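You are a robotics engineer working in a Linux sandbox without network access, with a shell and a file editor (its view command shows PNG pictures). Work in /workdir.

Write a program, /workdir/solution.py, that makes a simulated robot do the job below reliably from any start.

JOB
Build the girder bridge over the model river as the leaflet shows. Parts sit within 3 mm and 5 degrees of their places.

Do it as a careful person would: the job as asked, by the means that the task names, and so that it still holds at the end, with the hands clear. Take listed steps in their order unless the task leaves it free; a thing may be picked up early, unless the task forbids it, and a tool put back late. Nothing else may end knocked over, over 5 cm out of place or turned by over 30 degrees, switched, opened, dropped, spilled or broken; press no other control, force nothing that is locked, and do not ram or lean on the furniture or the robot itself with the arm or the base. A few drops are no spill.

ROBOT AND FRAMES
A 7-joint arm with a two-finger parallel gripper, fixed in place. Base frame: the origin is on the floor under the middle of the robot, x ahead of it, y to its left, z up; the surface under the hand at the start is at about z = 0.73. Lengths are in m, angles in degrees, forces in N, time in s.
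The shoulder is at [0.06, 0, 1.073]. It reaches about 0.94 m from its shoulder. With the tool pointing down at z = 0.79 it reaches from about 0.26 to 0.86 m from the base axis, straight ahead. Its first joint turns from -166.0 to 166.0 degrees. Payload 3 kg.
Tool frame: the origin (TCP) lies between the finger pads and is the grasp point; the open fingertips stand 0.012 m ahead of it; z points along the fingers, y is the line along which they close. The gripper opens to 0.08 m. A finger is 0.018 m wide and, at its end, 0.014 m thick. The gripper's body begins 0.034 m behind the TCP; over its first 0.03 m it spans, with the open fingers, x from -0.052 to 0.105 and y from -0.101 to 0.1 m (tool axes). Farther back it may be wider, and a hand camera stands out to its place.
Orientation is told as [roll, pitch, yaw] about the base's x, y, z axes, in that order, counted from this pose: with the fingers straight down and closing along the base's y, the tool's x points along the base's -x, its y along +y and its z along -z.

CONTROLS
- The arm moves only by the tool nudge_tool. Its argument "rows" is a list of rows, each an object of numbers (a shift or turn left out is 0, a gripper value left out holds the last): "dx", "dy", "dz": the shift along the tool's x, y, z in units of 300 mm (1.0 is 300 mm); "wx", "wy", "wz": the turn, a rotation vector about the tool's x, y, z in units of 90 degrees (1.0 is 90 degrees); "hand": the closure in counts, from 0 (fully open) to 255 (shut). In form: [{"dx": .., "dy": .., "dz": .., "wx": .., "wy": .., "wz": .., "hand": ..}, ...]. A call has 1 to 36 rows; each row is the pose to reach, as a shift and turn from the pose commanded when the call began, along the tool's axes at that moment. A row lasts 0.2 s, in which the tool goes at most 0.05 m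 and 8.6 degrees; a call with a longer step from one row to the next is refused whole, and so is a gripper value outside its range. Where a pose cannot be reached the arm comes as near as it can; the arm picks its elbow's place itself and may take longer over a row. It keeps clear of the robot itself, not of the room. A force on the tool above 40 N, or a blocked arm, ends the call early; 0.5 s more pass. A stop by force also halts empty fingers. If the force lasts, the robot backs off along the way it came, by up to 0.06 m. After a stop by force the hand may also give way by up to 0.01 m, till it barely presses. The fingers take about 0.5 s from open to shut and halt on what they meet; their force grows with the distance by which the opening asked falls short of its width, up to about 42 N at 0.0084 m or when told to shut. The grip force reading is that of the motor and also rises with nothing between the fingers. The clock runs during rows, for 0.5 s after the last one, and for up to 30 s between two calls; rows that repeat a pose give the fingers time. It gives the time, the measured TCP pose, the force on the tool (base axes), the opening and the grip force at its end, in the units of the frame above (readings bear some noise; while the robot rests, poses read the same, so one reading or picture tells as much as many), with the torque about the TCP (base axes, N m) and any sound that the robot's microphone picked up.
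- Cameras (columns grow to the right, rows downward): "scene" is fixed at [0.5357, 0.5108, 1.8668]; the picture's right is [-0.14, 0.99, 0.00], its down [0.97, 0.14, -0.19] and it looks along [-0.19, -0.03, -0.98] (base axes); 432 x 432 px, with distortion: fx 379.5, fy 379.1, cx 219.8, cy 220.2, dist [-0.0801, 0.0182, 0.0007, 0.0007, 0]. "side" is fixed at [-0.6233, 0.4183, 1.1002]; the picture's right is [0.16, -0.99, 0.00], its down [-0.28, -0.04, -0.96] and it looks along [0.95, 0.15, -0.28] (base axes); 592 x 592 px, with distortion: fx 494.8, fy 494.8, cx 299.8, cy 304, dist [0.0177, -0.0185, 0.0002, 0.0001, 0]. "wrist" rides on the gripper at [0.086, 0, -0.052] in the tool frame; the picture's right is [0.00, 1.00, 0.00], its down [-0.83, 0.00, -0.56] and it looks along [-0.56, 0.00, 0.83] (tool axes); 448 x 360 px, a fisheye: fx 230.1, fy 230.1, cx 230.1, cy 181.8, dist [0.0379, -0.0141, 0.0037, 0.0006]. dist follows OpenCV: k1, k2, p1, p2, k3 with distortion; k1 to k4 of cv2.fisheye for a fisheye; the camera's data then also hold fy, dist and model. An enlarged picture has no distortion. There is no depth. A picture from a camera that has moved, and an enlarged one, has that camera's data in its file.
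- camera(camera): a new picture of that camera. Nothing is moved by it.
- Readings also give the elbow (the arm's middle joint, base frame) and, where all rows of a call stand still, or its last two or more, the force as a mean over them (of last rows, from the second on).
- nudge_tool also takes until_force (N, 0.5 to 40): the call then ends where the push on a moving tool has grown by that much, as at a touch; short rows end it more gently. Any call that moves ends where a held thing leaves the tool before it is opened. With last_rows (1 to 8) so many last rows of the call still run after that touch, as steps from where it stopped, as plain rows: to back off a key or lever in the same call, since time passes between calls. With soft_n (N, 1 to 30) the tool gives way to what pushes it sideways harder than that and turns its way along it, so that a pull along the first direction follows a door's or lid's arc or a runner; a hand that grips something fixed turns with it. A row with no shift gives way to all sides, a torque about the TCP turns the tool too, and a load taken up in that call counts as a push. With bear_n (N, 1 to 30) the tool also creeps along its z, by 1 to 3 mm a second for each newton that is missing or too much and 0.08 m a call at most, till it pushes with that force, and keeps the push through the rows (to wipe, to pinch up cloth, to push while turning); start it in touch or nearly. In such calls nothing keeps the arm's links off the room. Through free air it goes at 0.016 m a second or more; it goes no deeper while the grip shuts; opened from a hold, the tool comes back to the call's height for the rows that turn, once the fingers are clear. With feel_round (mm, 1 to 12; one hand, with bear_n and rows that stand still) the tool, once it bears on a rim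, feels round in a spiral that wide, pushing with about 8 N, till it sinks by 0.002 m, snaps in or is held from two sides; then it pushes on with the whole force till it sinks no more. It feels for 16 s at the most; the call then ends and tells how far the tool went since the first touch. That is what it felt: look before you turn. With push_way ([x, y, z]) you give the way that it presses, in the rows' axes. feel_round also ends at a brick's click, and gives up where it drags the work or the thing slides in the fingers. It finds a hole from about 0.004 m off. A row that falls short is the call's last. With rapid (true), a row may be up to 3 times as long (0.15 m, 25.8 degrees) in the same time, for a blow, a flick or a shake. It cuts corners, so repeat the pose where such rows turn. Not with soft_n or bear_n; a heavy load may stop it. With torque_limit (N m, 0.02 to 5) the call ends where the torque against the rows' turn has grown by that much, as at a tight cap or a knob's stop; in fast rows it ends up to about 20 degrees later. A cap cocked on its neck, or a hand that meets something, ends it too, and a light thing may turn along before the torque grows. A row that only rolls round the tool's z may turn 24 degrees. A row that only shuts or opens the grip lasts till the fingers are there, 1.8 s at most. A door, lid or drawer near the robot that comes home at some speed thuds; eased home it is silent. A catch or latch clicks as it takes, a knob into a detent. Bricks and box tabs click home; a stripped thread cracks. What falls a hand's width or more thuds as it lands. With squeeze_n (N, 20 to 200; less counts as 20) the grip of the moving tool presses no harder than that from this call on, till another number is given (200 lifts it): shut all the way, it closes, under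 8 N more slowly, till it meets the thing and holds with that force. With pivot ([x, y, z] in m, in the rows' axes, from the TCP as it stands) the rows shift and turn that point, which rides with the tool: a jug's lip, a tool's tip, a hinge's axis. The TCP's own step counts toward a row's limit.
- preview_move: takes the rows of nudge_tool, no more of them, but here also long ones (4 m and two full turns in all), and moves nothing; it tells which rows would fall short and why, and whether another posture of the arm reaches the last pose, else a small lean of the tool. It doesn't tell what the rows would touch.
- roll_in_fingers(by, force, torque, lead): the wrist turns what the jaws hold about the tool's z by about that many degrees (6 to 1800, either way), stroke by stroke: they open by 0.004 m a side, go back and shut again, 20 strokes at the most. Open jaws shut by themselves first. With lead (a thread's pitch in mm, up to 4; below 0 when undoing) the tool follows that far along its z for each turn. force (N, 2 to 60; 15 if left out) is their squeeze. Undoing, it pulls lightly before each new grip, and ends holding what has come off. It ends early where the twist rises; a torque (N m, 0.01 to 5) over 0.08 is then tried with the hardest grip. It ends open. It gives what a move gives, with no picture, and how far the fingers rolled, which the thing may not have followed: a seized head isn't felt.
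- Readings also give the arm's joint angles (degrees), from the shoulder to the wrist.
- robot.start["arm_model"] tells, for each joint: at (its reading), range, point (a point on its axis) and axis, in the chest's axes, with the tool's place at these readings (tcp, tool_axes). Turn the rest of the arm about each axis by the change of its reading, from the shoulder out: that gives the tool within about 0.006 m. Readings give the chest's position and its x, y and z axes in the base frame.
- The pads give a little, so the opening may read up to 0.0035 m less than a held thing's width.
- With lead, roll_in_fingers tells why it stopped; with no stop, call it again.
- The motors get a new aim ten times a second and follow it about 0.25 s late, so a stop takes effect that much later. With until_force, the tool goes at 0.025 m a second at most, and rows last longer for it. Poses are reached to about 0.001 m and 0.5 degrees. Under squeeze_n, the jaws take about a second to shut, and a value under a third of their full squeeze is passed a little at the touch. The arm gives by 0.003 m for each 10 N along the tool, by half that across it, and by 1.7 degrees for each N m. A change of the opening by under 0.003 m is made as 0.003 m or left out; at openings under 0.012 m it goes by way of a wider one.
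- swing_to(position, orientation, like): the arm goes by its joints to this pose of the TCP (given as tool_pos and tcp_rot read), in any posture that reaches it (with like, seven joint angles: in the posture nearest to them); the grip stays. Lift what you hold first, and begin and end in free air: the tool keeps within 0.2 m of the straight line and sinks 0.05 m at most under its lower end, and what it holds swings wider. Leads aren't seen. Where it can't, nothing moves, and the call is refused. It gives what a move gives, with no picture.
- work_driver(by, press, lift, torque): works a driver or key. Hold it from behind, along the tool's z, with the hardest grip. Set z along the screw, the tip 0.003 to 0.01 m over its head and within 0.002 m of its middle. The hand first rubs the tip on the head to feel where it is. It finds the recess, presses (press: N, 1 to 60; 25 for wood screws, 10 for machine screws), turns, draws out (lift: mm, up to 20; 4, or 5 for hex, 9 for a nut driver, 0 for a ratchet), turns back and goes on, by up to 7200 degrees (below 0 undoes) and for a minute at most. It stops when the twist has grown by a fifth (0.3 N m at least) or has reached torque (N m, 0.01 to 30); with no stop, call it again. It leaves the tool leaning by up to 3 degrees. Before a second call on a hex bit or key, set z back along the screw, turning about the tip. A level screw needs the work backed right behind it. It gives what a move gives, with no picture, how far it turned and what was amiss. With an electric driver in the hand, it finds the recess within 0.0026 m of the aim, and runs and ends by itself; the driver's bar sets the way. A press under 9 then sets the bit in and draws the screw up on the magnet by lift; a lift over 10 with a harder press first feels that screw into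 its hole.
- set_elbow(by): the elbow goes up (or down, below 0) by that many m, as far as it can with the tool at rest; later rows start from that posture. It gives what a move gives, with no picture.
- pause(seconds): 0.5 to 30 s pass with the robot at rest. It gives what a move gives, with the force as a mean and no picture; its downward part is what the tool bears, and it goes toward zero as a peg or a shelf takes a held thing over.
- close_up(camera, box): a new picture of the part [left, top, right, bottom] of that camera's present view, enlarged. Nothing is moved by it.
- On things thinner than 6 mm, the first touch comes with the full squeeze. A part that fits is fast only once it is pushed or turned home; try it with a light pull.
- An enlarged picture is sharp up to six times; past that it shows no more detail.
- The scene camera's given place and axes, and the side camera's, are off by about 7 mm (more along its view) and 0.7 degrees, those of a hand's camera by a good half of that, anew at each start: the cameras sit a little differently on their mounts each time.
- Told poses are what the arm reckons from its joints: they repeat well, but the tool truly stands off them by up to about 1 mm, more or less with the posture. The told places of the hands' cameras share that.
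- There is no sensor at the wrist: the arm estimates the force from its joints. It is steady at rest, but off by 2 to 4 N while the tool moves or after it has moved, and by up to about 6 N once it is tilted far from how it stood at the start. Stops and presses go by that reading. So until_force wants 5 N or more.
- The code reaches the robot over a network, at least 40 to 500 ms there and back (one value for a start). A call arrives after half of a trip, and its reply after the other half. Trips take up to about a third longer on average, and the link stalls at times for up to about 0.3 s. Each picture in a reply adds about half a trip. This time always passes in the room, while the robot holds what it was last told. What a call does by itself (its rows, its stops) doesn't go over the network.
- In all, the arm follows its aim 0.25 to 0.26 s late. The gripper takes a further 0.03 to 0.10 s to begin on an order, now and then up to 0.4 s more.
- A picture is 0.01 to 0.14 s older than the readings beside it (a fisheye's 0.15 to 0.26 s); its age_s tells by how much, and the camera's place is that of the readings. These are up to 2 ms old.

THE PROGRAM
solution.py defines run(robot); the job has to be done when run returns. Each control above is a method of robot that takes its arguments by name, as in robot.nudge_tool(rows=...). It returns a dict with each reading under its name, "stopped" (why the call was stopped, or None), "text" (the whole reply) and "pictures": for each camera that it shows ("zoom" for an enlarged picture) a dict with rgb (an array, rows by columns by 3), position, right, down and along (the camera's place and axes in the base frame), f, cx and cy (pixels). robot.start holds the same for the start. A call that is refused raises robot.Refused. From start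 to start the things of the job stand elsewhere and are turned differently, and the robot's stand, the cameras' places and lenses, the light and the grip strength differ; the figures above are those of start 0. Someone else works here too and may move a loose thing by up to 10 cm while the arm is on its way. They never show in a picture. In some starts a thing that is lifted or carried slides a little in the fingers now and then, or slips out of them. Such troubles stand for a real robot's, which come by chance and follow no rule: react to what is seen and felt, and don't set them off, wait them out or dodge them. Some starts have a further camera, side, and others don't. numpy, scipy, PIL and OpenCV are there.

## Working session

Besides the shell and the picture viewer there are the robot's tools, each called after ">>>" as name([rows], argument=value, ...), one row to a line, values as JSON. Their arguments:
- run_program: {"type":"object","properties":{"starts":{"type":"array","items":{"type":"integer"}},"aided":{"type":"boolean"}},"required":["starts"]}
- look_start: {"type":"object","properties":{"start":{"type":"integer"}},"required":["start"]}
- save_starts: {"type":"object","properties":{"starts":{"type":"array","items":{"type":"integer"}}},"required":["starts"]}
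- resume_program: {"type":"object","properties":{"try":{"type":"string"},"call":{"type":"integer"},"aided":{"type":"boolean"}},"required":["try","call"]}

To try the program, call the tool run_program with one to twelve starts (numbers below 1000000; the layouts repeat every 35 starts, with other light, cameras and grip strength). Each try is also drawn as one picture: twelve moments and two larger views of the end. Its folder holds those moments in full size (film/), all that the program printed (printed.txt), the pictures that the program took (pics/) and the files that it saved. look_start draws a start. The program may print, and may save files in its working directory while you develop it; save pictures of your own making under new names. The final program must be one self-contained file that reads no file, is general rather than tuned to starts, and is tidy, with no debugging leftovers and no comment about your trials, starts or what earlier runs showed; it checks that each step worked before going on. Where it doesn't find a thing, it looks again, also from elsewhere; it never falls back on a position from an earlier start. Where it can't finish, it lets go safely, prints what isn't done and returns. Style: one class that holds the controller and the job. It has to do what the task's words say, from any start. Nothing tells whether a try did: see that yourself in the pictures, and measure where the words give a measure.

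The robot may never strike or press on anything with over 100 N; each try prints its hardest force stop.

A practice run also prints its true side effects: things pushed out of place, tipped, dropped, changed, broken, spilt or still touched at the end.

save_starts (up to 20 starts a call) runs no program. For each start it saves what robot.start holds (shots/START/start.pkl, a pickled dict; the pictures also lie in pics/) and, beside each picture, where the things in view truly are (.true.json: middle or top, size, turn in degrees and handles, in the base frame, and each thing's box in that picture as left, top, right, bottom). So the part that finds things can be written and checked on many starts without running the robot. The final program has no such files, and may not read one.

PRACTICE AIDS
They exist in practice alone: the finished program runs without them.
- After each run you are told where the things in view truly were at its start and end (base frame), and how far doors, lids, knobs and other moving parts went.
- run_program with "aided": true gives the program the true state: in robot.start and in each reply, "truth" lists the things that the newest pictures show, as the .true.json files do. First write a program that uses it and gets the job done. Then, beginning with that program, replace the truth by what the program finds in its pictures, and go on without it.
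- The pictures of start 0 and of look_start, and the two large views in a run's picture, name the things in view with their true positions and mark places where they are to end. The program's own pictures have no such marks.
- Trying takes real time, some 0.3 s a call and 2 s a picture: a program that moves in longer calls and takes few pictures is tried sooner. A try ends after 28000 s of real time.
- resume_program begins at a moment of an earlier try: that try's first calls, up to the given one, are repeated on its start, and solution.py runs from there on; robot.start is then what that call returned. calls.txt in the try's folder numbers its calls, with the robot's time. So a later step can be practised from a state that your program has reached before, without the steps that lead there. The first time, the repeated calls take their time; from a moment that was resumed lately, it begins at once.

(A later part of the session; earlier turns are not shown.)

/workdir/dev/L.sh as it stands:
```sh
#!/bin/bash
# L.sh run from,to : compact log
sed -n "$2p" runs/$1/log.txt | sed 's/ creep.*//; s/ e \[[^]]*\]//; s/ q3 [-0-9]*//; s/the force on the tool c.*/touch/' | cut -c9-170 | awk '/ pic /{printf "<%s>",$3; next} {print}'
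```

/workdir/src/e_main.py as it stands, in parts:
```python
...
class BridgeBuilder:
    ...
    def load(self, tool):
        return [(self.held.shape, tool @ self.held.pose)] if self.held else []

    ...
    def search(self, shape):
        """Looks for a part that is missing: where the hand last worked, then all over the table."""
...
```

>>> run_program(starts=[280,301,307,314,283,311,304,289], aided=true)

```text
start 280: the program ran to its end; ended at 608 s after 379 calls; force stops 0; side effects: none; picture: runs/027_start280/film.png
truly, at the start (base frame, m): river base middle [0.358, 0.445, 0.742], turned 37.0 degrees; stone pier middle [0.019, 0.767, 0.765], turned -54.0 degrees; pier cap middle [0.136, 0.681, 0.746], turned -162.0 degrees; plate girder middle [0.126, 0.832, 0.757], turned -40.0 degrees; cross beam middle [-0.055, 0.657, 0.748], turned -64.0 degrees; cross beam middle [0.06, 0.56, 0.748], turned -31.0 degrees; bridge railing middle [0.099, 0.8, 0.758], turned -40.0 degrees; stone pier middle [0.594, 0.088, 0.746], turned 146.0 degrees; pier cap middle [0.487, 0.171, 0.746], turned -44.0 degrees; plate girder middle [0.615, 0.345, 0.757], turned -44.0 degrees; cross beam middle [0.442, 0.215, 0.748], turned -44.0 degrees; cross beam middle [0.365, 0.215, 0.748], turned -60.0 degrees; bridge railing middle [0.586, 0.315, 0.758], turned -44.0 degrees; track deck middle [0.54, 0.268, 0.747], turned -44.0 degrees; bridge deck board middle [0.534, 0.262, 0.743], turned -44.0 degrees
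truly, at the end (base frame, m): river base middle [0.356, 0.442, 0.742], turned 37.0 degrees; stone pier middle [0.288, 0.39, 0.773], turned -142.0 degrees; pier cap middle [0.423, 0.493, 0.8], turned -143.0 degrees; plate girder middle [0.337, 0.465, 0.815], turned 37.0 degrees; cross beam middle [0.381, 0.461, 0.831], turned -143.0 degrees; cross beam middle [0.33, 0.422, 0.831], turned -143.0 degrees; bridge railing middle [0.329, 0.478, 0.85], turned -142.0 degrees; stone pier middle [0.423, 0.493, 0.773], turned 37.0 degrees; pier cap middle [0.289, 0.39, 0.8], turned 38.0 degrees; plate girder middle [0.374, 0.417, 0.815], turned -143.0 degrees; cross beam middle [0.432, 0.5, 0.831], turned 37.0 degrees; cross beam middle [0.279, 0.383, 0.831], turned 37.0 degrees; bridge railing middle [0.383, 0.406, 0.85], turned -142.0 degrees; track deck middle [0.355, 0.441, 0.838], turned -142.0 degrees; bridge leaflet middle [0.643, 0.626, 0.863], turned -33.0 degrees; bridge deck board middle [0.534, 0.262, 0.743], turned -44.0 degrees
The bridge is built.

start 301: the program ran to its end; ended at 293 s after 132 calls; force stops 0; side effects: none; picture: runs/027_start301/film.png
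truly, at the start (base frame, m): river base middle [0.427, 0.55, 0.742], turned -45.0 degrees; stone pier middle [-0.027, 0.76, 0.763], turned 86.0 degrees; pier cap middle [0.107, 0.771, 0.746], turned 60.0 degrees; plate girder middle [0.227, 0.817, 0.757], turned -44.0 degrees; cross beam middle [0.18, 0.611, 0.748], turned -11.0 degrees; cross beam middle [0.037, 0.651, 0.748], turned 119.0 degrees; bridge railing middle [0.198, 0.787, 0.758], turned -44.0 degrees; stone pier middle [0.641, 0.097, 0.746], turned 150.0 degrees; pier cap middle [0.517, 0.166, 0.746], turned -102.0 degrees; plate girder middle [0.664, 0.379, 0.757], turned -42.0 degrees; cross beam middle [0.494, 0.244, 0.748], turned -42.0 degrees; cross beam middle [0.456, 0.279, 0.748], turned -42.0 degrees; bridge railing middle [0.635, 0.348, 0.758], turned -42.0 degrees; track deck middle [0.592, 0.3, 0.747], turned -42.0 degrees; bridge parts board middle [0.146, 0.734, 0.743], turned -44.0 degrees
truly, at the end (base frame, m): river base middle [0.427, 0.55, 0.742], turned -45.0 degrees; stone pier middle [0.368, 0.61, 0.774], turned -45.0 degrees; pier cap middle [0.107, 0.771, 0.746], turned 60.0 degrees; plate girder middle [0.227, 0.817, 0.757], turned -44.0 degrees; cross beam middle [0.18, 0.611, 0.748], turned -11.0 degrees; cross beam middle [0.037, 0.651, 0.748], turned 119.0 degrees; bridge railing middle [0.198, 0.787, 0.758], turned -44.0 degrees; stone pier middle [0.641, 0.097, 0.746], turned 150.0 degrees; pier cap middle [0.517, 0.166, 0.746], turned -102.0 degrees; plate girder middle [0.664, 0.379, 0.757], turned -42.0 degrees; cross beam middle [0.494, 0.244, 0.748], turned -42.0 degrees; cross beam middle [0.456, 0.279, 0.748], turned -42.0 degrees; bridge railing middle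 [0.635, 0.348, 0.758], turned -42.0 degrees; track deck middle [0.592, 0.3, 0.747], turned -42.0 degrees; bridge deck board middle [0.585, 0.294, 0.743], turned -42.0 degrees
Trouble: there is no way to grip the pier.
Trouble: there is no way to grip the pier.
Trouble: there is no way to grip the pier.
Trouble: there is no way to grip the pier.
Trouble: there is no way to grip the pier.
Trouble: there is no way to grip the pier.
lution.py", line 1507, in <lambda>
    for stage in (lambda: (self.survey(), self.build()), self.free_hand):
                                          ~~~~~~~~~~^^
  File "solution.py", line 1495, in build
    self.recover(thorough=troubles.count(len(self.built)) % 3 == 0)
    ~~~~~~~~~~~~^^^^^^^^^^^^^^^^^^^^^^^^^^^^^^^^^^^^^^^^^^^^^^^^^^^
  File "solution.py", line 1608, in _recover
    if _NREC[n] > 5: raise KeyError('dev abort: too many troubles on one step')
                     ^^^^^^^^^^^^^^^^^^^^^^^^^^^^^^^^^^^^^^^^^^^^^^^^^^^^^^^^^^
KeyError: 'dev abort: too many troubles on one step'

start 307: the program ran to its end; ended at 868 s after 488 calls; force stops 0; side effects: none; picture: runs/027_start307/film.png
truly, at the start (base frame, m): river base middle [0.28, 0.485, 0.742], turned 43.0 degrees; stone pier middle [0.064, 0.545, 0.765], turned -22.0 degrees; pier cap middle [-0.015, 0.644, 0.746], turned -36.0 degrees; plate girder middle [0.134, 0.8, 0.757], turned -36.0 degrees; cross beam middle [0.144, 0.645, 0.748], turned -65.0 degrees; cross beam middle [0.018, 0.759, 0.748], turned -80.0 degrees; bridge railing middle [0.11, 0.766, 0.758], turned -36.0 degrees; stone pier middle [0.537, 0.057, 0.746], turned -73.0 degrees; pier cap middle [0.435, 0.172, 0.746], turned -33.0 degrees; plate girder middle [0.595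, 0.339, 0.757], turned -48.0 degrees; cross beam middle [0.413, 0.221, 0.748], turned -48.0 degrees; cross beam middle [0.378, 0.26, 0.748], turned -48.0 degrees; bridge railing middle [0.564, 0.311, 0.758], turned -48.0 degrees; track deck middle [0.515, 0.267, 0.747], turned -48.0 degrees; bridge deck board middle [0.508, 0.261, 0.743], turned -48.0 degrees
truly, at the end (base frame, m): river base middle [0.28, 0.485, 0.742], turned 43.0 degrees; stone pier middle [0.217, 0.427, 0.773], turned 42.0 degrees; pier cap middle [0.344, 0.542, 0.8], turned -138.0 degrees; plate girder middle [0.261, 0.508, 0.815], turned 42.0 degrees; cross beam middle [0.21, 0.42, 0.831], turned -138.0 degrees; cross beam middle [0.305, 0.506, 0.831], turned -138.0 degrees; bridge railing middle [0.252, 0.518, 0.85], turned -138.0 degrees; stone pier middle [0.343, 0.542, 0.773], turned 43.0 degrees; pier cap middle [0.218, 0.428, 0.8], turned 42.0 degrees; plate girder middle [0.301, 0.463, 0.815], turned -138.0 degrees; cross beam middle [0.258, 0.464, 0.831], turned 42.0 degrees; cross beam middle [0.353, 0.549, 0.831], turned 42.0 degrees; bridge railing middle [0.312, 0.451, 0.85], turned -138.0 degrees; track deck middle [0.283, 0.485, 0.838], turned 42.0 degrees; bridge leaflet middle [0.568, 0.674, 0.863], turned -42.0 degrees; bridge parts board middle [0.066, 0.706, 0.743], turned -36.0 degrees
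Trouble: the pier does not go home.
The bridge is built.

start 314: the program ran to its end; ended at 799 s after 463 calls; force stops 0; side effects: none; picture: runs/027_start314/film.png
truly, at the start (base frame, m): river base middle [0.506, 0.525, 0.742], turned -40.0 degrees; stone pier middle [0.068, 0.753, 0.746], turned -46.0 degrees; pier cap middle [0.15, 0.617, 0.746], turned -60.0 degrees; plate girder middle [0.316, 0.76, 0.757], turned -47.0 degrees; cross beam middle [0.198, 0.746, 0.748], turned -165.0 degrees; cross beam middle [0.252, 0.54, 0.748], turned 26.0 degrees; bridge railing middle [0.286, 0.731, 0.758], turned -47.0 degrees; stone pier middle [0.647, 0.137, 0.765], turned 15.0 degrees; pier cap middle [0.512, 0.224, 0.746], turned -150.0 degrees; plate girder middle [0.777, 0.339, 0.757], turned -45.0 degrees; cross beam middle [0.603, 0.211, 0.748], turned -45.0 degrees; cross beam middle [0.549, 0.305, 0.74], turned -48.0 degrees; bridge railing middle [0.748, 0.31, 0.758], turned -45.0 degrees; track deck middle [0.788, 0.183, 0.743], turned 128.0 degrees; bridge deck board middle [0.696, 0.257, 0.743], turned -45.0 degrees
truly, at the end (base frame, m): river base middle [0.505, 0.524, 0.742], turned -40.0 degrees; stone pier middle [0.439, 0.579, 0.773], turned 140.0 degrees; pier cap middle [0.44, 0.578, 0.8], turned -40.0 degrees; plate girder middle [0.524, 0.548, 0.815], turned -40.0 degrees; cross beam middle [0.481, 0.545, 0.831], turned 140.0 degrees; cross beam middle [0.431, 0.586, 0.831], turned -40.0 degrees; bridge railing middle [0.534, 0.559, 0.85], turned -40.0 degrees; stone pier middle [0.571, 0.47, 0.773], turned -40.0 degrees; pier cap middle [0.571, 0.47, 0.8], turned 140.0 degrees; plate girder middle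 [0.486, 0.501, 0.815], turned -40.0 degrees; cross beam middle [0.53, 0.504, 0.831], turned -40.0 degrees; cross beam middle [0.579, 0.464, 0.831], turned -40.0 degrees; bridge railing middle [0.476, 0.49, 0.85], turned -39.0 degrees; track deck middle [0.506, 0.525, 0.838], turned 140.0 degrees; bridge parts board middle [0.232, 0.68, 0.743], turned -47.0 degrees; bridge leaflet middle [0.752, 0.703, 0.863], turned -32.0 degrees
Trouble: there is no way to grip the cross beam.
Trouble: there is no way to grip the cross beam.
Trouble: there is no way to grip the cross beam.
Trouble: the track has slipped from the fingers.
The bridge is built.

start 283: the program ran to its end; ended at 608 s after 396 calls; force stops 0; side effects: none; picture: runs/027_start283/film.png
truly, at the start (base frame, m): river base middle [0.427, 0.447, 0.742], turned -103.0 degrees; stone pier middle [0.142, 0.646, 0.765], turned -140.0 degrees; pier cap middle [0.119, 0.512, 0.745], turned -109.0 degrees; plate girder middle [0.259, 0.764, 0.757], turned -44.0 degrees; cross beam middle [0.276, 0.621, 0.748], turned -142.0 degrees; cross beam middle [0.206, 0.565, 0.748], turned 6.0 degrees; bridge railing middle [0.23, 0.734, 0.758], turned -44.0 degrees; stone pier middle [0.785, 0.079, 0.757], turned 143.0 degrees; pier cap middle [0.553, 0.086, 0.746], turned -38.0 degrees; plate girder middle [0.728, 0.297, 0.757], turned -45.0 degrees; cross beam middle [0.599, 0.179, 0.748], turned 35.0 degrees; cross beam middle [0.476, 0.24, 0.736], turned 135.0 degrees; bridge railing middle [0.699, 0.267, 0.758], turned -45.0 degrees; track deck middle [0.653, 0.221, 0.747], turned -45.0 degrees; bridge deck board middle [0.646, 0.215, 0.743], turned -45.0 degrees
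truly, at the end (base frame, m): river base middle [0.426, 0.444, 0.742], turned -103.0 degrees; stone pier middle [0.407, 0.362, 0.773], turned -103.0 degrees; pier cap middle [0.445, 0.527, 0.8], turned -103.0 degrees; plate girder middle [0.398, 0.452, 0.815], turned -103.0 degrees; cross beam middle [0.451, 0.538, 0.831], turned -103.0 degrees; cross beam middle [0.422, 0.414, 0.831], turned -103.0 degrees; bridge railing middle [0.386, 0.455, 0.851], turned -103.0 degrees; stone pier middle [0.445, 0.528, 0.773], turned -103.0 degrees; pier cap middle [0.406, 0.362, 0.8], turned 77.0 degrees; plate girder middle [0.457, 0.438, 0.815], turned -103.0 degrees; cross beam middle [0.407, 0.351, 0.831], turned 77.0 degrees; cross beam middle [0.436, 0.476, 0.831], turned -103.0 degrees; bridge railing middle [0.473, 0.434, 0.85], turned -103.0 degrees; track deck middle [0.429, 0.444, 0.838], turned 77.0 degrees; bridge leaflet middle [0.771, 0.609, 0.863], turned -37.0 degrees; bridge deck board middle [0.649, 0.215, 0.743], turned -44.0 degrees
Trouble: the cross beam has slipped from the fingers.
The bridge is built.

start 311: the program ran to its end; ended at 566 s after 367 calls; force stops 0; side effects: none; picture: runs/027_start311/film.png
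truly, at the start (base frame, m): river base middle [0.466, 0.444, 0.742], turned -43.0 degrees; stone pier middle [0.145, 0.569, 0.765], turned 18.0 degrees; pier cap middle [0.281, 0.574, 0.746], turned 83.0 degrees; plate girder middle [0.3, 0.753, 0.757], turned -41.0 degrees; cross beam middle [0.208, 0.489, 0.748], turned -27.0 degrees; cross beam middle [0.14, 0.786, 0.736], turned 132.0 degrees; bridge railing middle [0.273, 0.721, 0.758], turned -41.0 degrees; stone pier middle [0.653, 0.036, 0.765], turned 57.0 degrees; pier cap middle [0.593, 0.11, 0.746], turned -47.0 degrees; plate girder middle [0.73, 0.277, 0.757], turned -47.0 degrees; cross beam middle [0.493, 0.147, 0.748], turned 39.0 degrees; cross beam middle [0.513, 0.222, 0.748], turned -162.0 degrees; bridge railing middle [0.7, 0.249, 0.758], turned -47.0 degrees; track deck middle [0.652, 0.204, 0.747], turned -47.0 degrees; bridge parts board middle [0.224, 0.666, 0.743], turned -41.0 degrees
truly, at the end (base frame, m): river base middle [0.466, 0.444, 0.742], turned -43.0 degrees; stone pier middle [0.405, 0.503, 0.773], turned -43.0 degrees; pier cap middle [0.405, 0.503, 0.8], turned -43.0 degrees; plate girder middle [0.447, 0.422, 0.815], turned -43.0 degrees; cross beam middle [0.397, 0.509, 0.831], turned -43.0 degrees; cross beam middle [0.444, 0.466, 0.831], turned -43.0 degrees; bridge railing middle [0.437, 0.411, 0.85], turned -43.0 degrees; stone pier middle [0.529, 0.386, 0.773], turned 137.0 degrees; pier cap middle [0.529, 0.386, 0.8], turned -43.0 degrees; plate girder middle [0.488, 0.466, 0.815], turned -43.0 degrees; cross beam middle [0.49, 0.423, 0.831], turned -43.0 degrees; cross beam middle [0.538, 0.379, 0.831], turned 137.0 degrees; bridge railing middle [0.498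, 0.477, 0.85], turned -43.0 degrees; track deck middle [0.468, 0.444, 0.838], turned -43.0 degrees; bridge leaflet middle [0.697, 0.643, 0.863], turned -40.0 degrees; bridge deck board middle [0.645, 0.198, 0.743], turned -47.0 degrees
Trouble: the cross beam is not where it was.
The bridge is built.

start 304: the program ran to its end; ended at 569 s after 395 calls; force stops 0; side effects: none; picture: runs/027_start304/film.png
truly, at the start (base frame, m): river base middle [0.557, 0.38, 0.742], turned 50.0 degrees; stone pier middle [0.142, 0.654, 0.765], turned 152.0 degrees; pier cap middle [0.197, 0.737, 0.746], turned 15.0 degrees; plate girder middle [0.336, 0.749, 0.757], turned -45.0 degrees; cross beam middle [0.191, 0.522, 0.748], turned -88.0 degrees; cross beam middle [0.281, 0.524, 0.748], turned -47.0 degrees; bridge railing middle [0.306, 0.719, 0.758], turned -45.0 degrees; stone pier middle [0.752, 0.07, 0.765], turned -43.0 degrees; pier cap middle [0.685, 0.129, 0.746], turned 143.0 degrees; plate girder middle [0.825, 0.293, 0.757], turned -43.0 degrees; cross beam middle [0.655, 0.159, 0.748], turned -43.0 degrees; cross beam middle [0.617, 0.194, 0.748], turned -43.0 degrees; bridge railing middle [0.797, 0.263, 0.758], turned -43.0 degrees; track deck middle [0.753, 0.215, 0.747], turned -43.0 degrees; bridge parts board middle [0.253, 0.667, 0.743], turned -45.0 degrees
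truly, at the end (base frame, m): river base middle [0.557, 0.38, 0.742], turned 50.0 degrees; stone pier middle [0.502, 0.316, 0.773], turned 50.0 degrees; pier cap middle [0.502, 0.316, 0.8], turned 50.0 degrees; plate girder middle [0.581, 0.361, 0.815], turned -131.0 degrees; cross beam middle [0.537, 0.356, 0.831], turned -131.0 degrees; cross beam middle [0.579, 0.405, 0.831], turned -130.0 degrees; bridge railing middle [0.592, 0.35, 0.85], turned -131.0 degrees; stone pier middle [0.612, 0.445, 0.773], turned 49.0 degrees; pier cap middle [0.613, 0.445, 0.8], turned -130.0 degrees; plate girder middle [0.535, 0.4, 0.815], turned -131.0 degrees; cross beam middle [0.496, 0.307, 0.831], turned 49.0 degrees; cross beam middle [0.621, 0.453, 0.831], turned 49.0 degrees; bridge railing middle [0.524, 0.409, 0.85], turned 49.0 degrees; track deck middle [0.558, 0.38, 0.838], turned -130.0 degrees; bridge deck board middle [0.746, 0.208, 0.743], turned -43.0 degrees; bridge leaflet middle [0.779, 0.65, 0.863], turned -49.0 degrees
Trouble: the fingers met something beside the cap.
Trouble: the fingers did not close on the cap.
Trouble: the cross beam has slipped from the fingers.
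The bridge is built.

start 289: the program ran to its end; ended at 518 s after 376 calls; force stops 0; side effects: none; picture: runs/027_start289/film.png
truly, at the start (base frame, m): river base middle [0.482, 0.413, 0.742], turned 57.0 degrees; stone pier middle [0.158, 0.603, 0.765], turned -161.0 degrees; pier cap middle [0.181, 0.76, 0.746], turned -126.0 degrees; plate girder middle [0.346, 0.748, 0.757], turned -42.0 degrees; cross beam middle [0.147, 0.719, 0.748], turned 41.0 degrees; cross beam middle [0.323, 0.603, 0.748], turned 123.0 degrees; bridge railing middle [0.318, 0.717, 0.758], turned -42.0 degrees; stone pier middle [0.708, 0.093, 0.765], turned -84.0 degrees; pier cap middle [0.651, 0.142, 0.746], turned -46.0 degrees; plate girder middle [0.785, 0.311, 0.757], turned -46.0 degrees; cross beam middle [0.607, 0.187, 0.748], turned -46.0 degrees; cross beam middle [0.525, 0.193, 0.748], turned 161.0 degrees; bridge railing middle [0.755, 0.282, 0.758], turned -46.0 degrees; track deck middle [0.708, 0.237, 0.747], turned -46.0 degrees
truly, at the end (base frame, m): river base middle [0.482, 0.413, 0.742], turned 57.0 degrees; stone pier middle [0.527, 0.485, 0.773], turned -122.0 degrees; pier cap middle [0.528, 0.485, 0.8], turned -123.0 degrees; plate girder middle [0.457, 0.43, 0.815], turned -123.0 degrees; cross beam middle [0.499, 0.441, 0.831], turned 57.0 degrees; cross beam middle [0.464, 0.387, 0.831], turned 57.0 degrees; bridge railing middle [0.444, 0.438, 0.85], turned -123.0 degrees; stone pier middle [0.436, 0.342, 0.773], turned 57.0 degrees; pier cap middle [0.436, 0.342, 0.8], turned 57.0 degrees; plate girder middle [0.507, 0.397, 0.815], turned -123.0 degrees; cross beam middle [0.535, 0.494, 0.831], turned 58.0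 degrees; cross beam middle [0.43, 0.333, 0.831], turned -122.0 degrees; bridge railing middle [0.52, 0.39, 0.85], turned 57.0 degrees; track deck middle [0.482, 0.414, 0.838], turned -123.0 degrees; bridge leaflet middle [0.803, 0.572, 0.863], turned -37.0 degrees; bridge deck board middle [0.701, 0.231, 0.743], turned -46.0 degrees
Trouble: the fingers did not close on the cross beam.
The bridge is built.
```

```bash
cd /workdir; cat > dev/err.py <<'E'
"""errors of the finished bridge against the base, from the last truth"""
import sys,glob,pickle,numpy as np
NOM={'stone pier':[(x,0) for x in(-85,85)],'pier cap':[(x,0) for x in(-85,85)],'plate girder':[(0,y) for y in(-30,30)],'cross beam':[(x,0) for x in(-96,-32,32,96)],'track deck':[(0,0)],'bridge railing':[(0,y) for y in(-45,45)]}
for pat in sys.argv[1:]:
  for f in sorted(glob.glob(f'/workdir/runs/{pat}*/log.pkl')):
    P=pickle.load(open(f,'rb'))[0]; T=P[-1]['truth']
    if not T or not any(t['name']=='river base' for t in T): continue
    B=next(t for t in T if t['name']=='river base'); c=np.array(B['centre'][:2])*1000; a=np.radians(B['yaw'])
    R=np.array([[np.cos(a),np.sin(a)],[-np.sin(a),np.cos(a)]]); out={}
    for t in T:
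        if t['name'] in NOM:
            p=R@(np.array(t['centre'][:2])*1000-c); e=min((p-n for n in NOM[t['name']]),key=np.linalg.norm); out.setdefault(t['name'].split()[1][:3],[]).append(e)
    if max(np.linalg.norm(e) for v in out.values() for e in v)>10: continue
    print(f[14:26],' '.join(f'{k}'+''.join(f'({e[0]:.0f},{e[1]:.0f})' for e in v).replace('-0','0') for k,v in out.items()),f'max {max(np.linalg.norm(e) for v in out.values() for e in v):.1f}')
E
python dev/err.py 021 023 025 027; grep -n "plan\|!!\|loose pier\|preview" runs/027_start301/log.txt | head -14 | cut -c1-250
```

```text
021_start126 pie(0,0)(1,-1) cap(0,0)(1,-1) gir(0,0)(-1,0) bea(-1,-1)(0,-1)(0,-1)(0,0) rai(1,0)(-1,0) dec(1,-1) max 1.4
021_start136 pie(1,1)(0,0) cap(0,0)(0,0) gir(1,0)(0,0) bea(0,0)(1,0)(1,-1)(0,-1) rai(0,0)(0,-1) dec(1,-1) max 2.0
021_start140 pie(0,0)(1,-1) cap(0,0)(-1,-1) gir(-1,-1)(0,0) bea(0,0)(0,-1)(0,-1)(0,0) rai(0,0)(1,-1) dec(0,0) max 1.1
021_start143 pie(0,0)(0,0) cap(0,-1)(0,0) gir(0,0)(0,0) bea(0,-1)(0,0)(0,-1)(1,0) rai(-1,0)(-1,0) dec(-1,0) max 1.1
021_start167 pie(-1,1)(0,-1) cap(0,0)(0,-1) gir(0,0)(0,0) bea(1,0)(1,0)(0,1)(1,1) rai(1,0)(1,0) dec(1,1) max 2.0
021_start174 pie(0,0)(0,0) cap(0,0)(0,0) gir(-1,0)(-2,0) bea(-1,-1)(-2,0)(-2,-1)(-1,0) rai(-3,0)(-1,0) dec(-1,0) max 2.5
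023_start175 pie(0,0)(0,-2) cap(1,-2)(1,0) gir(2,-1)(2,-1) bea(1,-2)(1,-2)(2,-3)(1,0) rai(2,-1)(1,-2) dec(1,-2) max 3.8
023_start189 pie(0,0)(1,1) cap(1,-1)(1,0) gir(1,-1)(1,0) bea(1,-1)(1,-1)(1,-2)(1,0) rai(1,-1)(0,-2) dec(0,-1) max 2.2
023_start194 pie(-1,1)(0,-1) cap(-1,1)(-1,-1) gir(-1,0)(0,-1) bea(0,1)(0,-2)(0,-1)(0,-2) rai(0,-1)(0,-1) dec(0,-1) max 2.0
023_start202 pie(0,0)(1,-1) cap(0,0)(0,-1) gir(1,-1)(0,0) bea(1,0)(1,0)(0,0)(0,0) rai(1,0)(1,-1) dec(1,-1) max 1.5
023_start209 pie(0,0)(-1,0) cap(0,-1)(-1,-1) gir(-1,0)(-1,-1) bea(-1,-1)(0,-1)(0,-1)(0,-1) rai(0,-1)(-1,-2) dec(0,-1) max 2.0
025_start243 pie(-1,0)(-1,0) cap(-1,0)(-1,0) gir(0,0)(0,0) bea(0,0)(0,0)(-1,0)(0,1) rai(0,0)(0,1) dec(-1,0) max 1.5
025_start250 pie(0,1)(1,0) cap(1,0)(0,1) gir(0,1)(1,1) bea(1,1)(1,1)(0,1)(0,1) rai(0,0)(0,1) dec(0,0) max 1.1
027_start280 pie(-1,-1)(-1,0) cap(-1,0)(0,-1) gir(-1,0)(-1,-1) bea(-1,0)(-1,0)(0,1)(-1,-1) rai(0,0)(0,0) dec(-1,0) max 1.4
027_start283 pie(-1,0)(-1,0) cap(0,0)(-1,-1) gir(-1,1)(-1,2) bea(-1,3)(-2,3)(-1,2)(-1,3) rai(-2,4)(-1,3) dec(-1,3) max 3.9
027_start289 pie(0,1)(0,0) cap(0,1)(0,0) gir(1,0)(0,0) bea(1,1)(0,1)(1,0)(1,0) rai(0,0)(1,1) dec(1,1) max 1.5
027_start304 pie(1,1)(0,0) cap(1,1)(1,-1) gir(1,-1)(1,0) bea(1,0)(1,-1)(1,0)(1,-2) rai(0,-1)(1,-1) dec(1,-1) max 2.4
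027_start307 pie(-1,1)(0,-1) cap(1,-2)(1,1) gir(2,0)(0,0) bea(0,0)(1,-2)(2,0)(1,-3) rai(2,-2)(0,-2) dec(2,-2) max 3.2
027_start311 pie(0,2)(1,1) cap(0,2)(1,1) gir(1,1)(1,1) bea(1,0)(1,1)(0,1)(1,2) rai(1,1)(1,1) dec(1,1) max 2.0
027_start314 pie(-1,0)(0,1) cap(0,0)(0,1) gir(-1,1)(0,0) bea(0,1)(-1,0)(0,1)(-1,2) rai(0,0)(0,0) dec(0,1) max 1.8
25:[  153]   loose pier [-25.6 756.1 737.1][5.7 6.1 177] 0.67
31:[  153]   loose pier [658.5 88.4 747.3][94.2 0.1 -119.4] 0.57
40:[  190]   plan 1.96 grasp [0 0 37.6][-175 0 -180] open 46.2 direct
83:[  309]   #59 preview would fall short: row 7, 8, 9 (row 7: the arm would meet the robot's body; short by 0.023 m and 6.0 degrees; another posture of the arm reaches the last pose)
84:[  311]   #60 preview would fall short: row 7, 8, 9 (row 7: the arm would meet the robot's body; short by 0.023 m and 6.0 degrees; another posture of the arm reaches the last pose)
85:[  313]   #61 preview would fall short: row 7, 8, 9 (row 7: the arm would meet the robot's body; short by 0.032 m and 8.0 degrees; another posture of the arm reaches the last pose)
86:[  313] !! approach there is no way to grip the pier []
99:[  382]   #72 preview would fall short: row 6, 7, 8 (row 6: the arm would meet the robot's body; short by 0.022 m and 6.0 degrees; another posture of the arm reaches the last pose)
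100:[  384]   #73 preview would fall short: row 6, 7, 8 (row 6: the arm would meet the robot's body; short by 0.012 m and 3.0 degrees; another posture of the arm reaches the last pose)
101:[  385]   #74 preview would fall short: row 6, 7, 8 (row 6: the arm would meet the robot's body; short by 0.031 m and 9.0 degrees; another posture of the arm reaches the last pose)
102:[  385] !! approach there is no way to grip the pier []
113:[  445]   #83 preview would fall short: row 6, 7, 8 (row 6: the arm would meet the robot's body; short by 0.024 m and 6.0 degrees; another posture of the arm reaches the last pose)
114:[  447]   #84 preview would fall short: row 6, 7, 8 (row 6: the arm would meet the robot's body; short by 0.013 m and 4.0 degrees; another posture of the arm reaches the last pose)
115:[  448]   #85 preview would fall short: row 6, 7, 8 (row 6: the arm would meet the robot's body; short by 0.033 m and 10.0 degrees; another posture of the arm reaches the last pose)
```

```bash
cd /workdir; cat > dev/hist.py <<'E'
"""history of lateral errors/tilts of built parts: hist.py run"""
import sys,pickle,numpy as np
NOM={'stone pier':[(x,0) for x in(-85,85)],'pier cap':[(x,0) for x in(-85,85)],'plate girder':[(0,y) for y in(-30,30)],'cross beam':[(x,0) for x in(-96,-32,32,96)],'track deck':[(0,0)],'bridge railing':[(0,y) for y in(-45,45)]}
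P=pickle.load(open(f'/workdir/runs/{sys.argv[1]}/log.pkl','rb'))[0]; last=None
for i,p in enumerate(P):
    T=p['truth']
    if not T or not any(t['name']=='river base' for t in T) or p['where'] not in ('build_in','look','measure'): continue
    B=next(t for t in T if t['name']=='river base'); c=np.array(B['centre'][:2])*1000; a=np.radians(B['yaw'])
    R=np.array([[np.cos(a),np.sin(a)],[-np.sin(a),np.cos(a)]]); out=[]
    for t in T:
        if t['name'] in NOM and 0.78<t['centre'][2]<0.853:
            q=R@(np.array(t['centre'][:2])*1000-c); e=min((q-n for n in NOM[t['name']]),key=np.linalg.norm)
            if np.linalg.norm(e)<6: out.append(f"{t['name'].split()[1][:1]}{e[1]:+.0f}"+(f"/{t['tilt']}" if t['tilt'] else ''))
    s=f'{c} '+' '.join(sorted(out))
    if s!=last and p['where']!='measure': print(i,p['call'],p['where'],s); last=s
E
python dev/hist.py 027_start283; python dev/hist.py 027_start307 | tail -9;  python dev/hist.py 023_start175 | tail -9
```

```text
2 6 look [427. 447.] 
26 82 build_in [426. 444.] 
34 110 build_in [426. 444.] c-0
40 133 build_in [426. 444.] c-0 c-0
46 155 build_in [426. 444.] c-0 c-0 g-0
52 179 build_in [426. 444.] c-0 c-1 g+0 g-0
58 201 build_in [426. 444.] b-1 c-0 c-1 g-0 g-0
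64 223 build_in [426. 444.] b-1 b-1 c-0 c-1 g-0 g-1
70 247 build_in [426. 444.] b-0 b-1 b-1 c-0 c-1 g-0 g-0
86 314 build_in [426. 444.] b+1 b-0 b-1 b-1 c-0 c-1 g-0 g-0
92 336 build_in [426. 444.] b+3 b+3 b+3 b+4 c-0 c-1 d+3 g+1/10 g+2/10
100 360 build_in [426. 444.] b+2 b+3 b+3 b+3 c-0 c-1 d+3 g+1/9 g+2/9 r+3
108 385 build_in [426. 444.] b+2 b+3 b+3 b+3 c-0 c-1 d+3 g+1/9 g+2/9 r+3 r+4
82 293 build_in [280. 485.] c+1 c-1 g+0
88 316 build_in [280. 485.] c+1 c-1 g-0 g-0
94 338 build_in [280. 485.] b+1 c+1 c-1 g-0 g-1
100 360 build_in [280. 485.] b+2 b-2 c+1 c-1 g+0 g-0
106 383 build_in [280. 485.] b+0 b+1 b-2 c+1 c-1 g-0 g-0
112 405 build_in [280. 485.] b+0 b+1 b-1 b-2 c+1 c-1 g+0 g-0
119 428 build_in [280. 485.] b+1 b+3 b+4 b+4 c+1 c-1 d+2 g+1/9 g+2/9
127 453 build_in [280. 485.] b+0 b-0 b-1 b-2 c+1 c-1 d-2 g-0 g-0 r-2
135 477 build_in [280. 485.] b+0 b-0 b-2 b-3 c+1 c-2 d-2 g-0 g-0 r-2 r-2
58 193 build_in [358. 445.] c-0 c-2 g-1
64 214 build_in [358. 445.] c-0 c-2 g-1 g-1
70 235 build_in [358. 445.] b-1 c-0 c-2 g-1 g-1
76 256 build_in [358. 445.] b+0 b-2 c-0 c-2 g-1 g-1
82 279 build_in [358. 445.] b+0 b-0 b-1 c-0 c-2 g-1 g-1
88 301 build_in [358. 445.] b+0 b-1 b-2 b-2 c-0 c-2 g-1 g-1
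94 322 build_in [358. 445.] b-1 b-2 b-2 b-2 c-0 c-2 d-2 g-1 g-1
106 350 build_in [358. 445.] b-0 b-2 b-2 b-3 c-0 c-2 d-2 g-1 g-1 r-2
114 373 build_in [358. 445.] b+0 b-2 b-2 b-3 c-0 c-2 d-2 g-1 g-1 r-1 r-2
```

```bash
cd /workdir; python - <<'E'
import glob,pickle,numpy as np
for f in sorted(glob.glob('runs/0[12]*/log.pkl')):
    try: P=pickle.load(open(f,'rb'))[0]
    except Exception: continue
    seq=[];full=False
    for i,p in enumerate(P):
        T=p.get('truth') or []
        g=[t['tilt'] for t in T if 'girder' in t['name'] and abs(t['centre'][2]-0.815)<0.002]
        n=sum(t['centre'][2]>0.77 for t in T if t['name'].split()[-1] in('pier','cap','girder','beam','deck','railing'))
        full|=n>=11
        if g and (not seq or seq[-1][1]!=(max(g)>2)): seq.append((i,max(g)>2,p['where'],n,max(g)))
    if full or len(seq)>1: print(f[5:17],[s[0:1]+s[2:] for s in seq[1:]],end='; ')
E
echo; grep -n "complete track" runs/027_start283/log.txt; dev/L.sh 027_start283 "$(grep -n 'complete track' runs/027_start283/log.txt | head -1 | cut -d: -f1),+30" | cut -c1-150
```

```text
012_start6/l []; 013_start13/ []; 013_start5/l [(59, 'confirm', 11, 3), (63, 'measure', 12, 0), (68, 'measure', 13, 9), (70, 'pick', 13, 2)]; 014_start72/ []; 014_start78/ []; 014_start80/ []; 014_start82/ [(60, 'build_in', 11, 3), (66, 'build_in', 12, 0)]; 014_start91/ []; 015_start108 []; 015_start109 []; 015_start112 []; 015_start114 []; 015_start116 []; 015_start119 [(78, 'build_in', 11, 3), (84, 'build_in', 12, 0)]; 017_start124 []; 017_start131 []; 017_start132 []; 021_start126 []; 021_start136 [(98, 'build_in', 11, 11), (106, 'build_in', 12, 0)]; 021_start140 []; 021_start143 []; 021_start167 [(91, 'build_in', 11, 11), (99, 'build_in', 12, 0)]; 021_start174 []; 023_start175 []; 023_start189 [];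 023_start194 []; 023_start202 [(89, 'build_in', 11, 3), (97, 'build_in', 12, 0)]; 023_start209 []; 024_start235 []; 025_start243 [(98, 'build_in', 11, 9), (112, 'build_in', 12, 0)]; 025_start250 []; 025_start262 []; 027_start280 []; 027_start283 [(92, 'build_in', 11, 10)]; 027_start289 []; 027_start304 []; 027_start307 [(119, 'build_in', 11, 9), (127, 'build_in', 12, 0)]; 027_start311 []; 027_start314 []; 
407:[ 1274] == complete track 10
== complete track 10
  plan 1.27 grasp [0 0 14.6][180 0 0] open 65.0 direct
  #320 nudge 18 [] t=492.6 [642.8 168 831.3] [28.4, 23.7, -44.1] F [1 1 -2] w 65.5 q [30 1 117 63 39 8] 
<88>  #322 nudge 9 [] t=495.2 [652.8 222 816.8] [0.9, -0.5, -44.0] F [1 0 -1] w 65.5 q [37 -19 108 19 37 52] 
<89>  locate track 1.0 [0 0.8 1.1 0.5 0.1 -0.1] [654 221.2 739.4][-0.2 0.4 135.8] m=0.68/0.30 n=1409
  #324 nudge 2 [] t=497.1 [654.3 220.9 798.5] [-0.2, 0.0, -44.5] F [1 -1 -2] w 65.5 q [40 -19 107 20 37 52] 
  #325 nudge 5 ['until'] t=499.5 [654.1 221.6 753.6] [-0.2, 0.0, -44.0] F [0 0 -1] w 65.5 q [45 -16 105 21 33 51] 
  #326 nudge 2 ['squee'] t=500.7 [653.8 221.5 753.3] [0.1, -0.4, -44.0] F [0 -1 -1] w 57.5 q [45 -16 105 21 33 51] 
  #327 nudge 4 [] t=502.1 [653.5 222.1 775.1] [0.1, -0.3, -44.0] F [-1 0 -2] w 57.5 q [42 -17 106 20 34 52] 
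  #328 nudge 21 [] t=507.0 [425 445.3 881.7] [-0.2, -0.2, 77.0] F [0 -1 -1] w 57.5 q [20 4 122 -2 38 -25] 
<90>  hold [0.1 0 -0.7 0.4 -0.4 0.3] m=0.61/0.14 n=1174
  base [-0.4 0.5 1 0.1 -0.3 -0.1] m=0.66
  #330 nudge 3 ['until'] t=510.7 [425.7 443.4 858.9] [0.3, -0.1, 77.5] F [1 -1 -1] w 57.5 q [23 4 122 -2 35 -26] 
<91>  hold [-0.1 0 0.1 0 -0.1 0] m=0.61/0.14 n=1174
  base [-0.2 0.6 0.1 0 0 0.2] m=0.68
  #332 nudge 2 [] t=514.2 [425.8 443.4 857.7] [0.7, 0.0, 77.5] F [1 0 -2] w 57.5 q [23 4 122 -2 36 -26] 
  #333 nudge 2 ['until'] t=515.7 [424.9 444 846.1] [0.2, 0.2, 77.8] F [2 -1 -1] w 57.5 q [24 4 122 -3 34 -25] stopped in row 2: touch
  #334 nudge 2 [] t=516.9 [424.9 443.9 846.1] [0.2, 0.2, 77.8] F [1 -1 -2] w 78.5 q [24 4 122 -3 34 -25] 
  #335 nudge 5 [] t=518.5 [425 444.4 901.4] [0.2, 0.2, 77.8] F [0 0 -2] w 78.5 q [18 5 122 -2 41 -26] 
<92>  #338 nudge 8 [] t=521.0 [386.3 452.2 920.9] [-27.5, 0.2, 78.0] F [0 0 -2] w 78.5 q [12 -4 129 -44 38 16] 
<93>  base [0.2 -3.9 0.4 0 0.1 -0.2] m=0.57
  misfit track 0.34 [-0.5 -0.1 0.4 -0.7 -0.3 0] [428.2 443.2 831.3][-0.7 -0.4 77.2] m=0.69/0.32 n=1397
== complete railing 11
  plan 1.49 grasp [42 0 30][180 0 0] open 19.0 direct
  #342 nudge 17 [] t=528.9 [701.3 210.2 845.8] [-28.0, 0.6, 135.5] F [-2 1 -1] w 18.7 q [41 32 115 -22 7 -109] 
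```

```bash
cd /workdir; python - <<'E'
import glob,re
for f in sorted(glob.glob('runs/02[1-7]*/log.txt')):
    L=open(f).read().split('\n'); idx=[i for i,l in enumerate(L) if 'complete track' in l]
    if not idx: continue
    S=L[idx[-1]:idx[-1]+45]; g=next((l for l in S if ' plan ' in l),''); prev=None
    for l in S:
        m=re.search(r'nudge .* t=\S+ \[\S+ \S+ (\S+)\] \[(\S+), (\S+), .* F (\[.*?\]) w (\S+)',l)
        if not m: continue
        z,w=float(m.group(1)),float(m.group(5))
        if 'squee' in l: zp=z
        if prev and 55<prev[1]<59 and w>62 and z>830: print(f[5:17],g.split('grasp')[1][:24],'pick z',zp,'drop z',prev[0],f'diff {prev[0]-zp-91:.1f}','touch' if prev[2] else '',prev[3],m.group(2)); break
        prev=(z,w,'stopped' in l,m.group(4))
E
```

```text
021_start126  [0 0 14.6][180 0 180] o pick z 753.6 drop z 846.6 diff 2.0  [-1 3 4] -0.1
021_start136  [0 0 14.6][180 0 0] ope pick z 754.8 drop z 847.3 diff 1.5  [0 1 4] 0.7
021_start140  [0 0 14.6][180 0 180] o pick z 753.8 drop z 846.5 diff 1.7 touch [-1 -1 -2] 0.1
021_start143  [0 0 14.6][180 0 0] ope pick z 754.5 drop z 849.4 diff 3.9  [0 -1 0] -0.1
021_start167  [0 0 14.6][180 0 180] o pick z 753.8 drop z 846.5 diff 1.7  [-2 -1 2] -0.6
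021_start174  [0 0 17.1][180 0 180] o pick z 753.1 drop z 848.5 diff 4.4  [0 0 2] -0.5
023_start175  [0 0 14.6][180 0 180] o pick z 753.6 drop z 846.0 diff 1.4 touch [0 -1 2] -0.1
023_start189  [0 0 14.6][180 0 180] o pick z 750.8 drop z 846.8 diff 5.0  [0 1 0] -0.1
023_start194  [0 0 14.6][180 0 0] ope pick z 752.7 drop z 848.0 diff 4.3  [1 -2 0] 0.4
023_start202  [0 0 14.6][180 0 180] o pick z 752.2 drop z 846.2 diff 3.0 touch [0 -1 2] 0.1
023_start209  [0 0 17.1][180 0 180] o pick z 751.6 drop z 846.8 diff 4.2  [0 2 1] -0.2
024_start235  [0 0 14.6][180 0 180] o pick z 754.1 drop z 847.4 diff 2.3 touch [2 0 -1] 0.0
025_start243  [0 0 14.6][180 0 180] o pick z 753.7 drop z 846.5 diff 1.8 touch [0 -2 2] 0.3
025_start250  [0 0 14.6][180 0 180] o pick z 753.0 drop z 846.1 diff 2.1  [-1 -1 6] -0.2
025_start262  [0 0 17.1][180 0 180] o pick z 752.6 drop z 847.1 diff 3.5  [1 4 1] -0.7
027_start280  [0 0 14.6][180 0 180] o pick z 754.0 drop z 846.3 diff 1.3  [1 1 1] -0.3
027_start283  [0 0 14.6][180 0 0] ope pick z 753.3 drop z 846.1 diff 1.8 touch [2 -1 -1] 0.2
027_start289  [0 0 14.6][180 0 180] o pick z 753.2 drop z 845.7 diff 1.5 touch [2 0 0] 0.4
027_start304  [0 0 14.6][180 0 180] o pick z 753.4 drop z 845.8 diff 1.4  [0 -1 0] 0.5
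027_start307  [0 0 14.6][180 0 180] o pick z 753.7 drop z 846.4 diff 1.7 touch [0 1 0] 0.3
027_start311  [0 0 14.6][180 0 0] ope pick z 752.4 drop z 845.5 diff 2.1  [0 -1 0] -0.1
027_start314  [0 0 17.1][180 0 180] o pick z 752.1 drop z 848.5 diff 5.4  [1 0 2] -0.3
```

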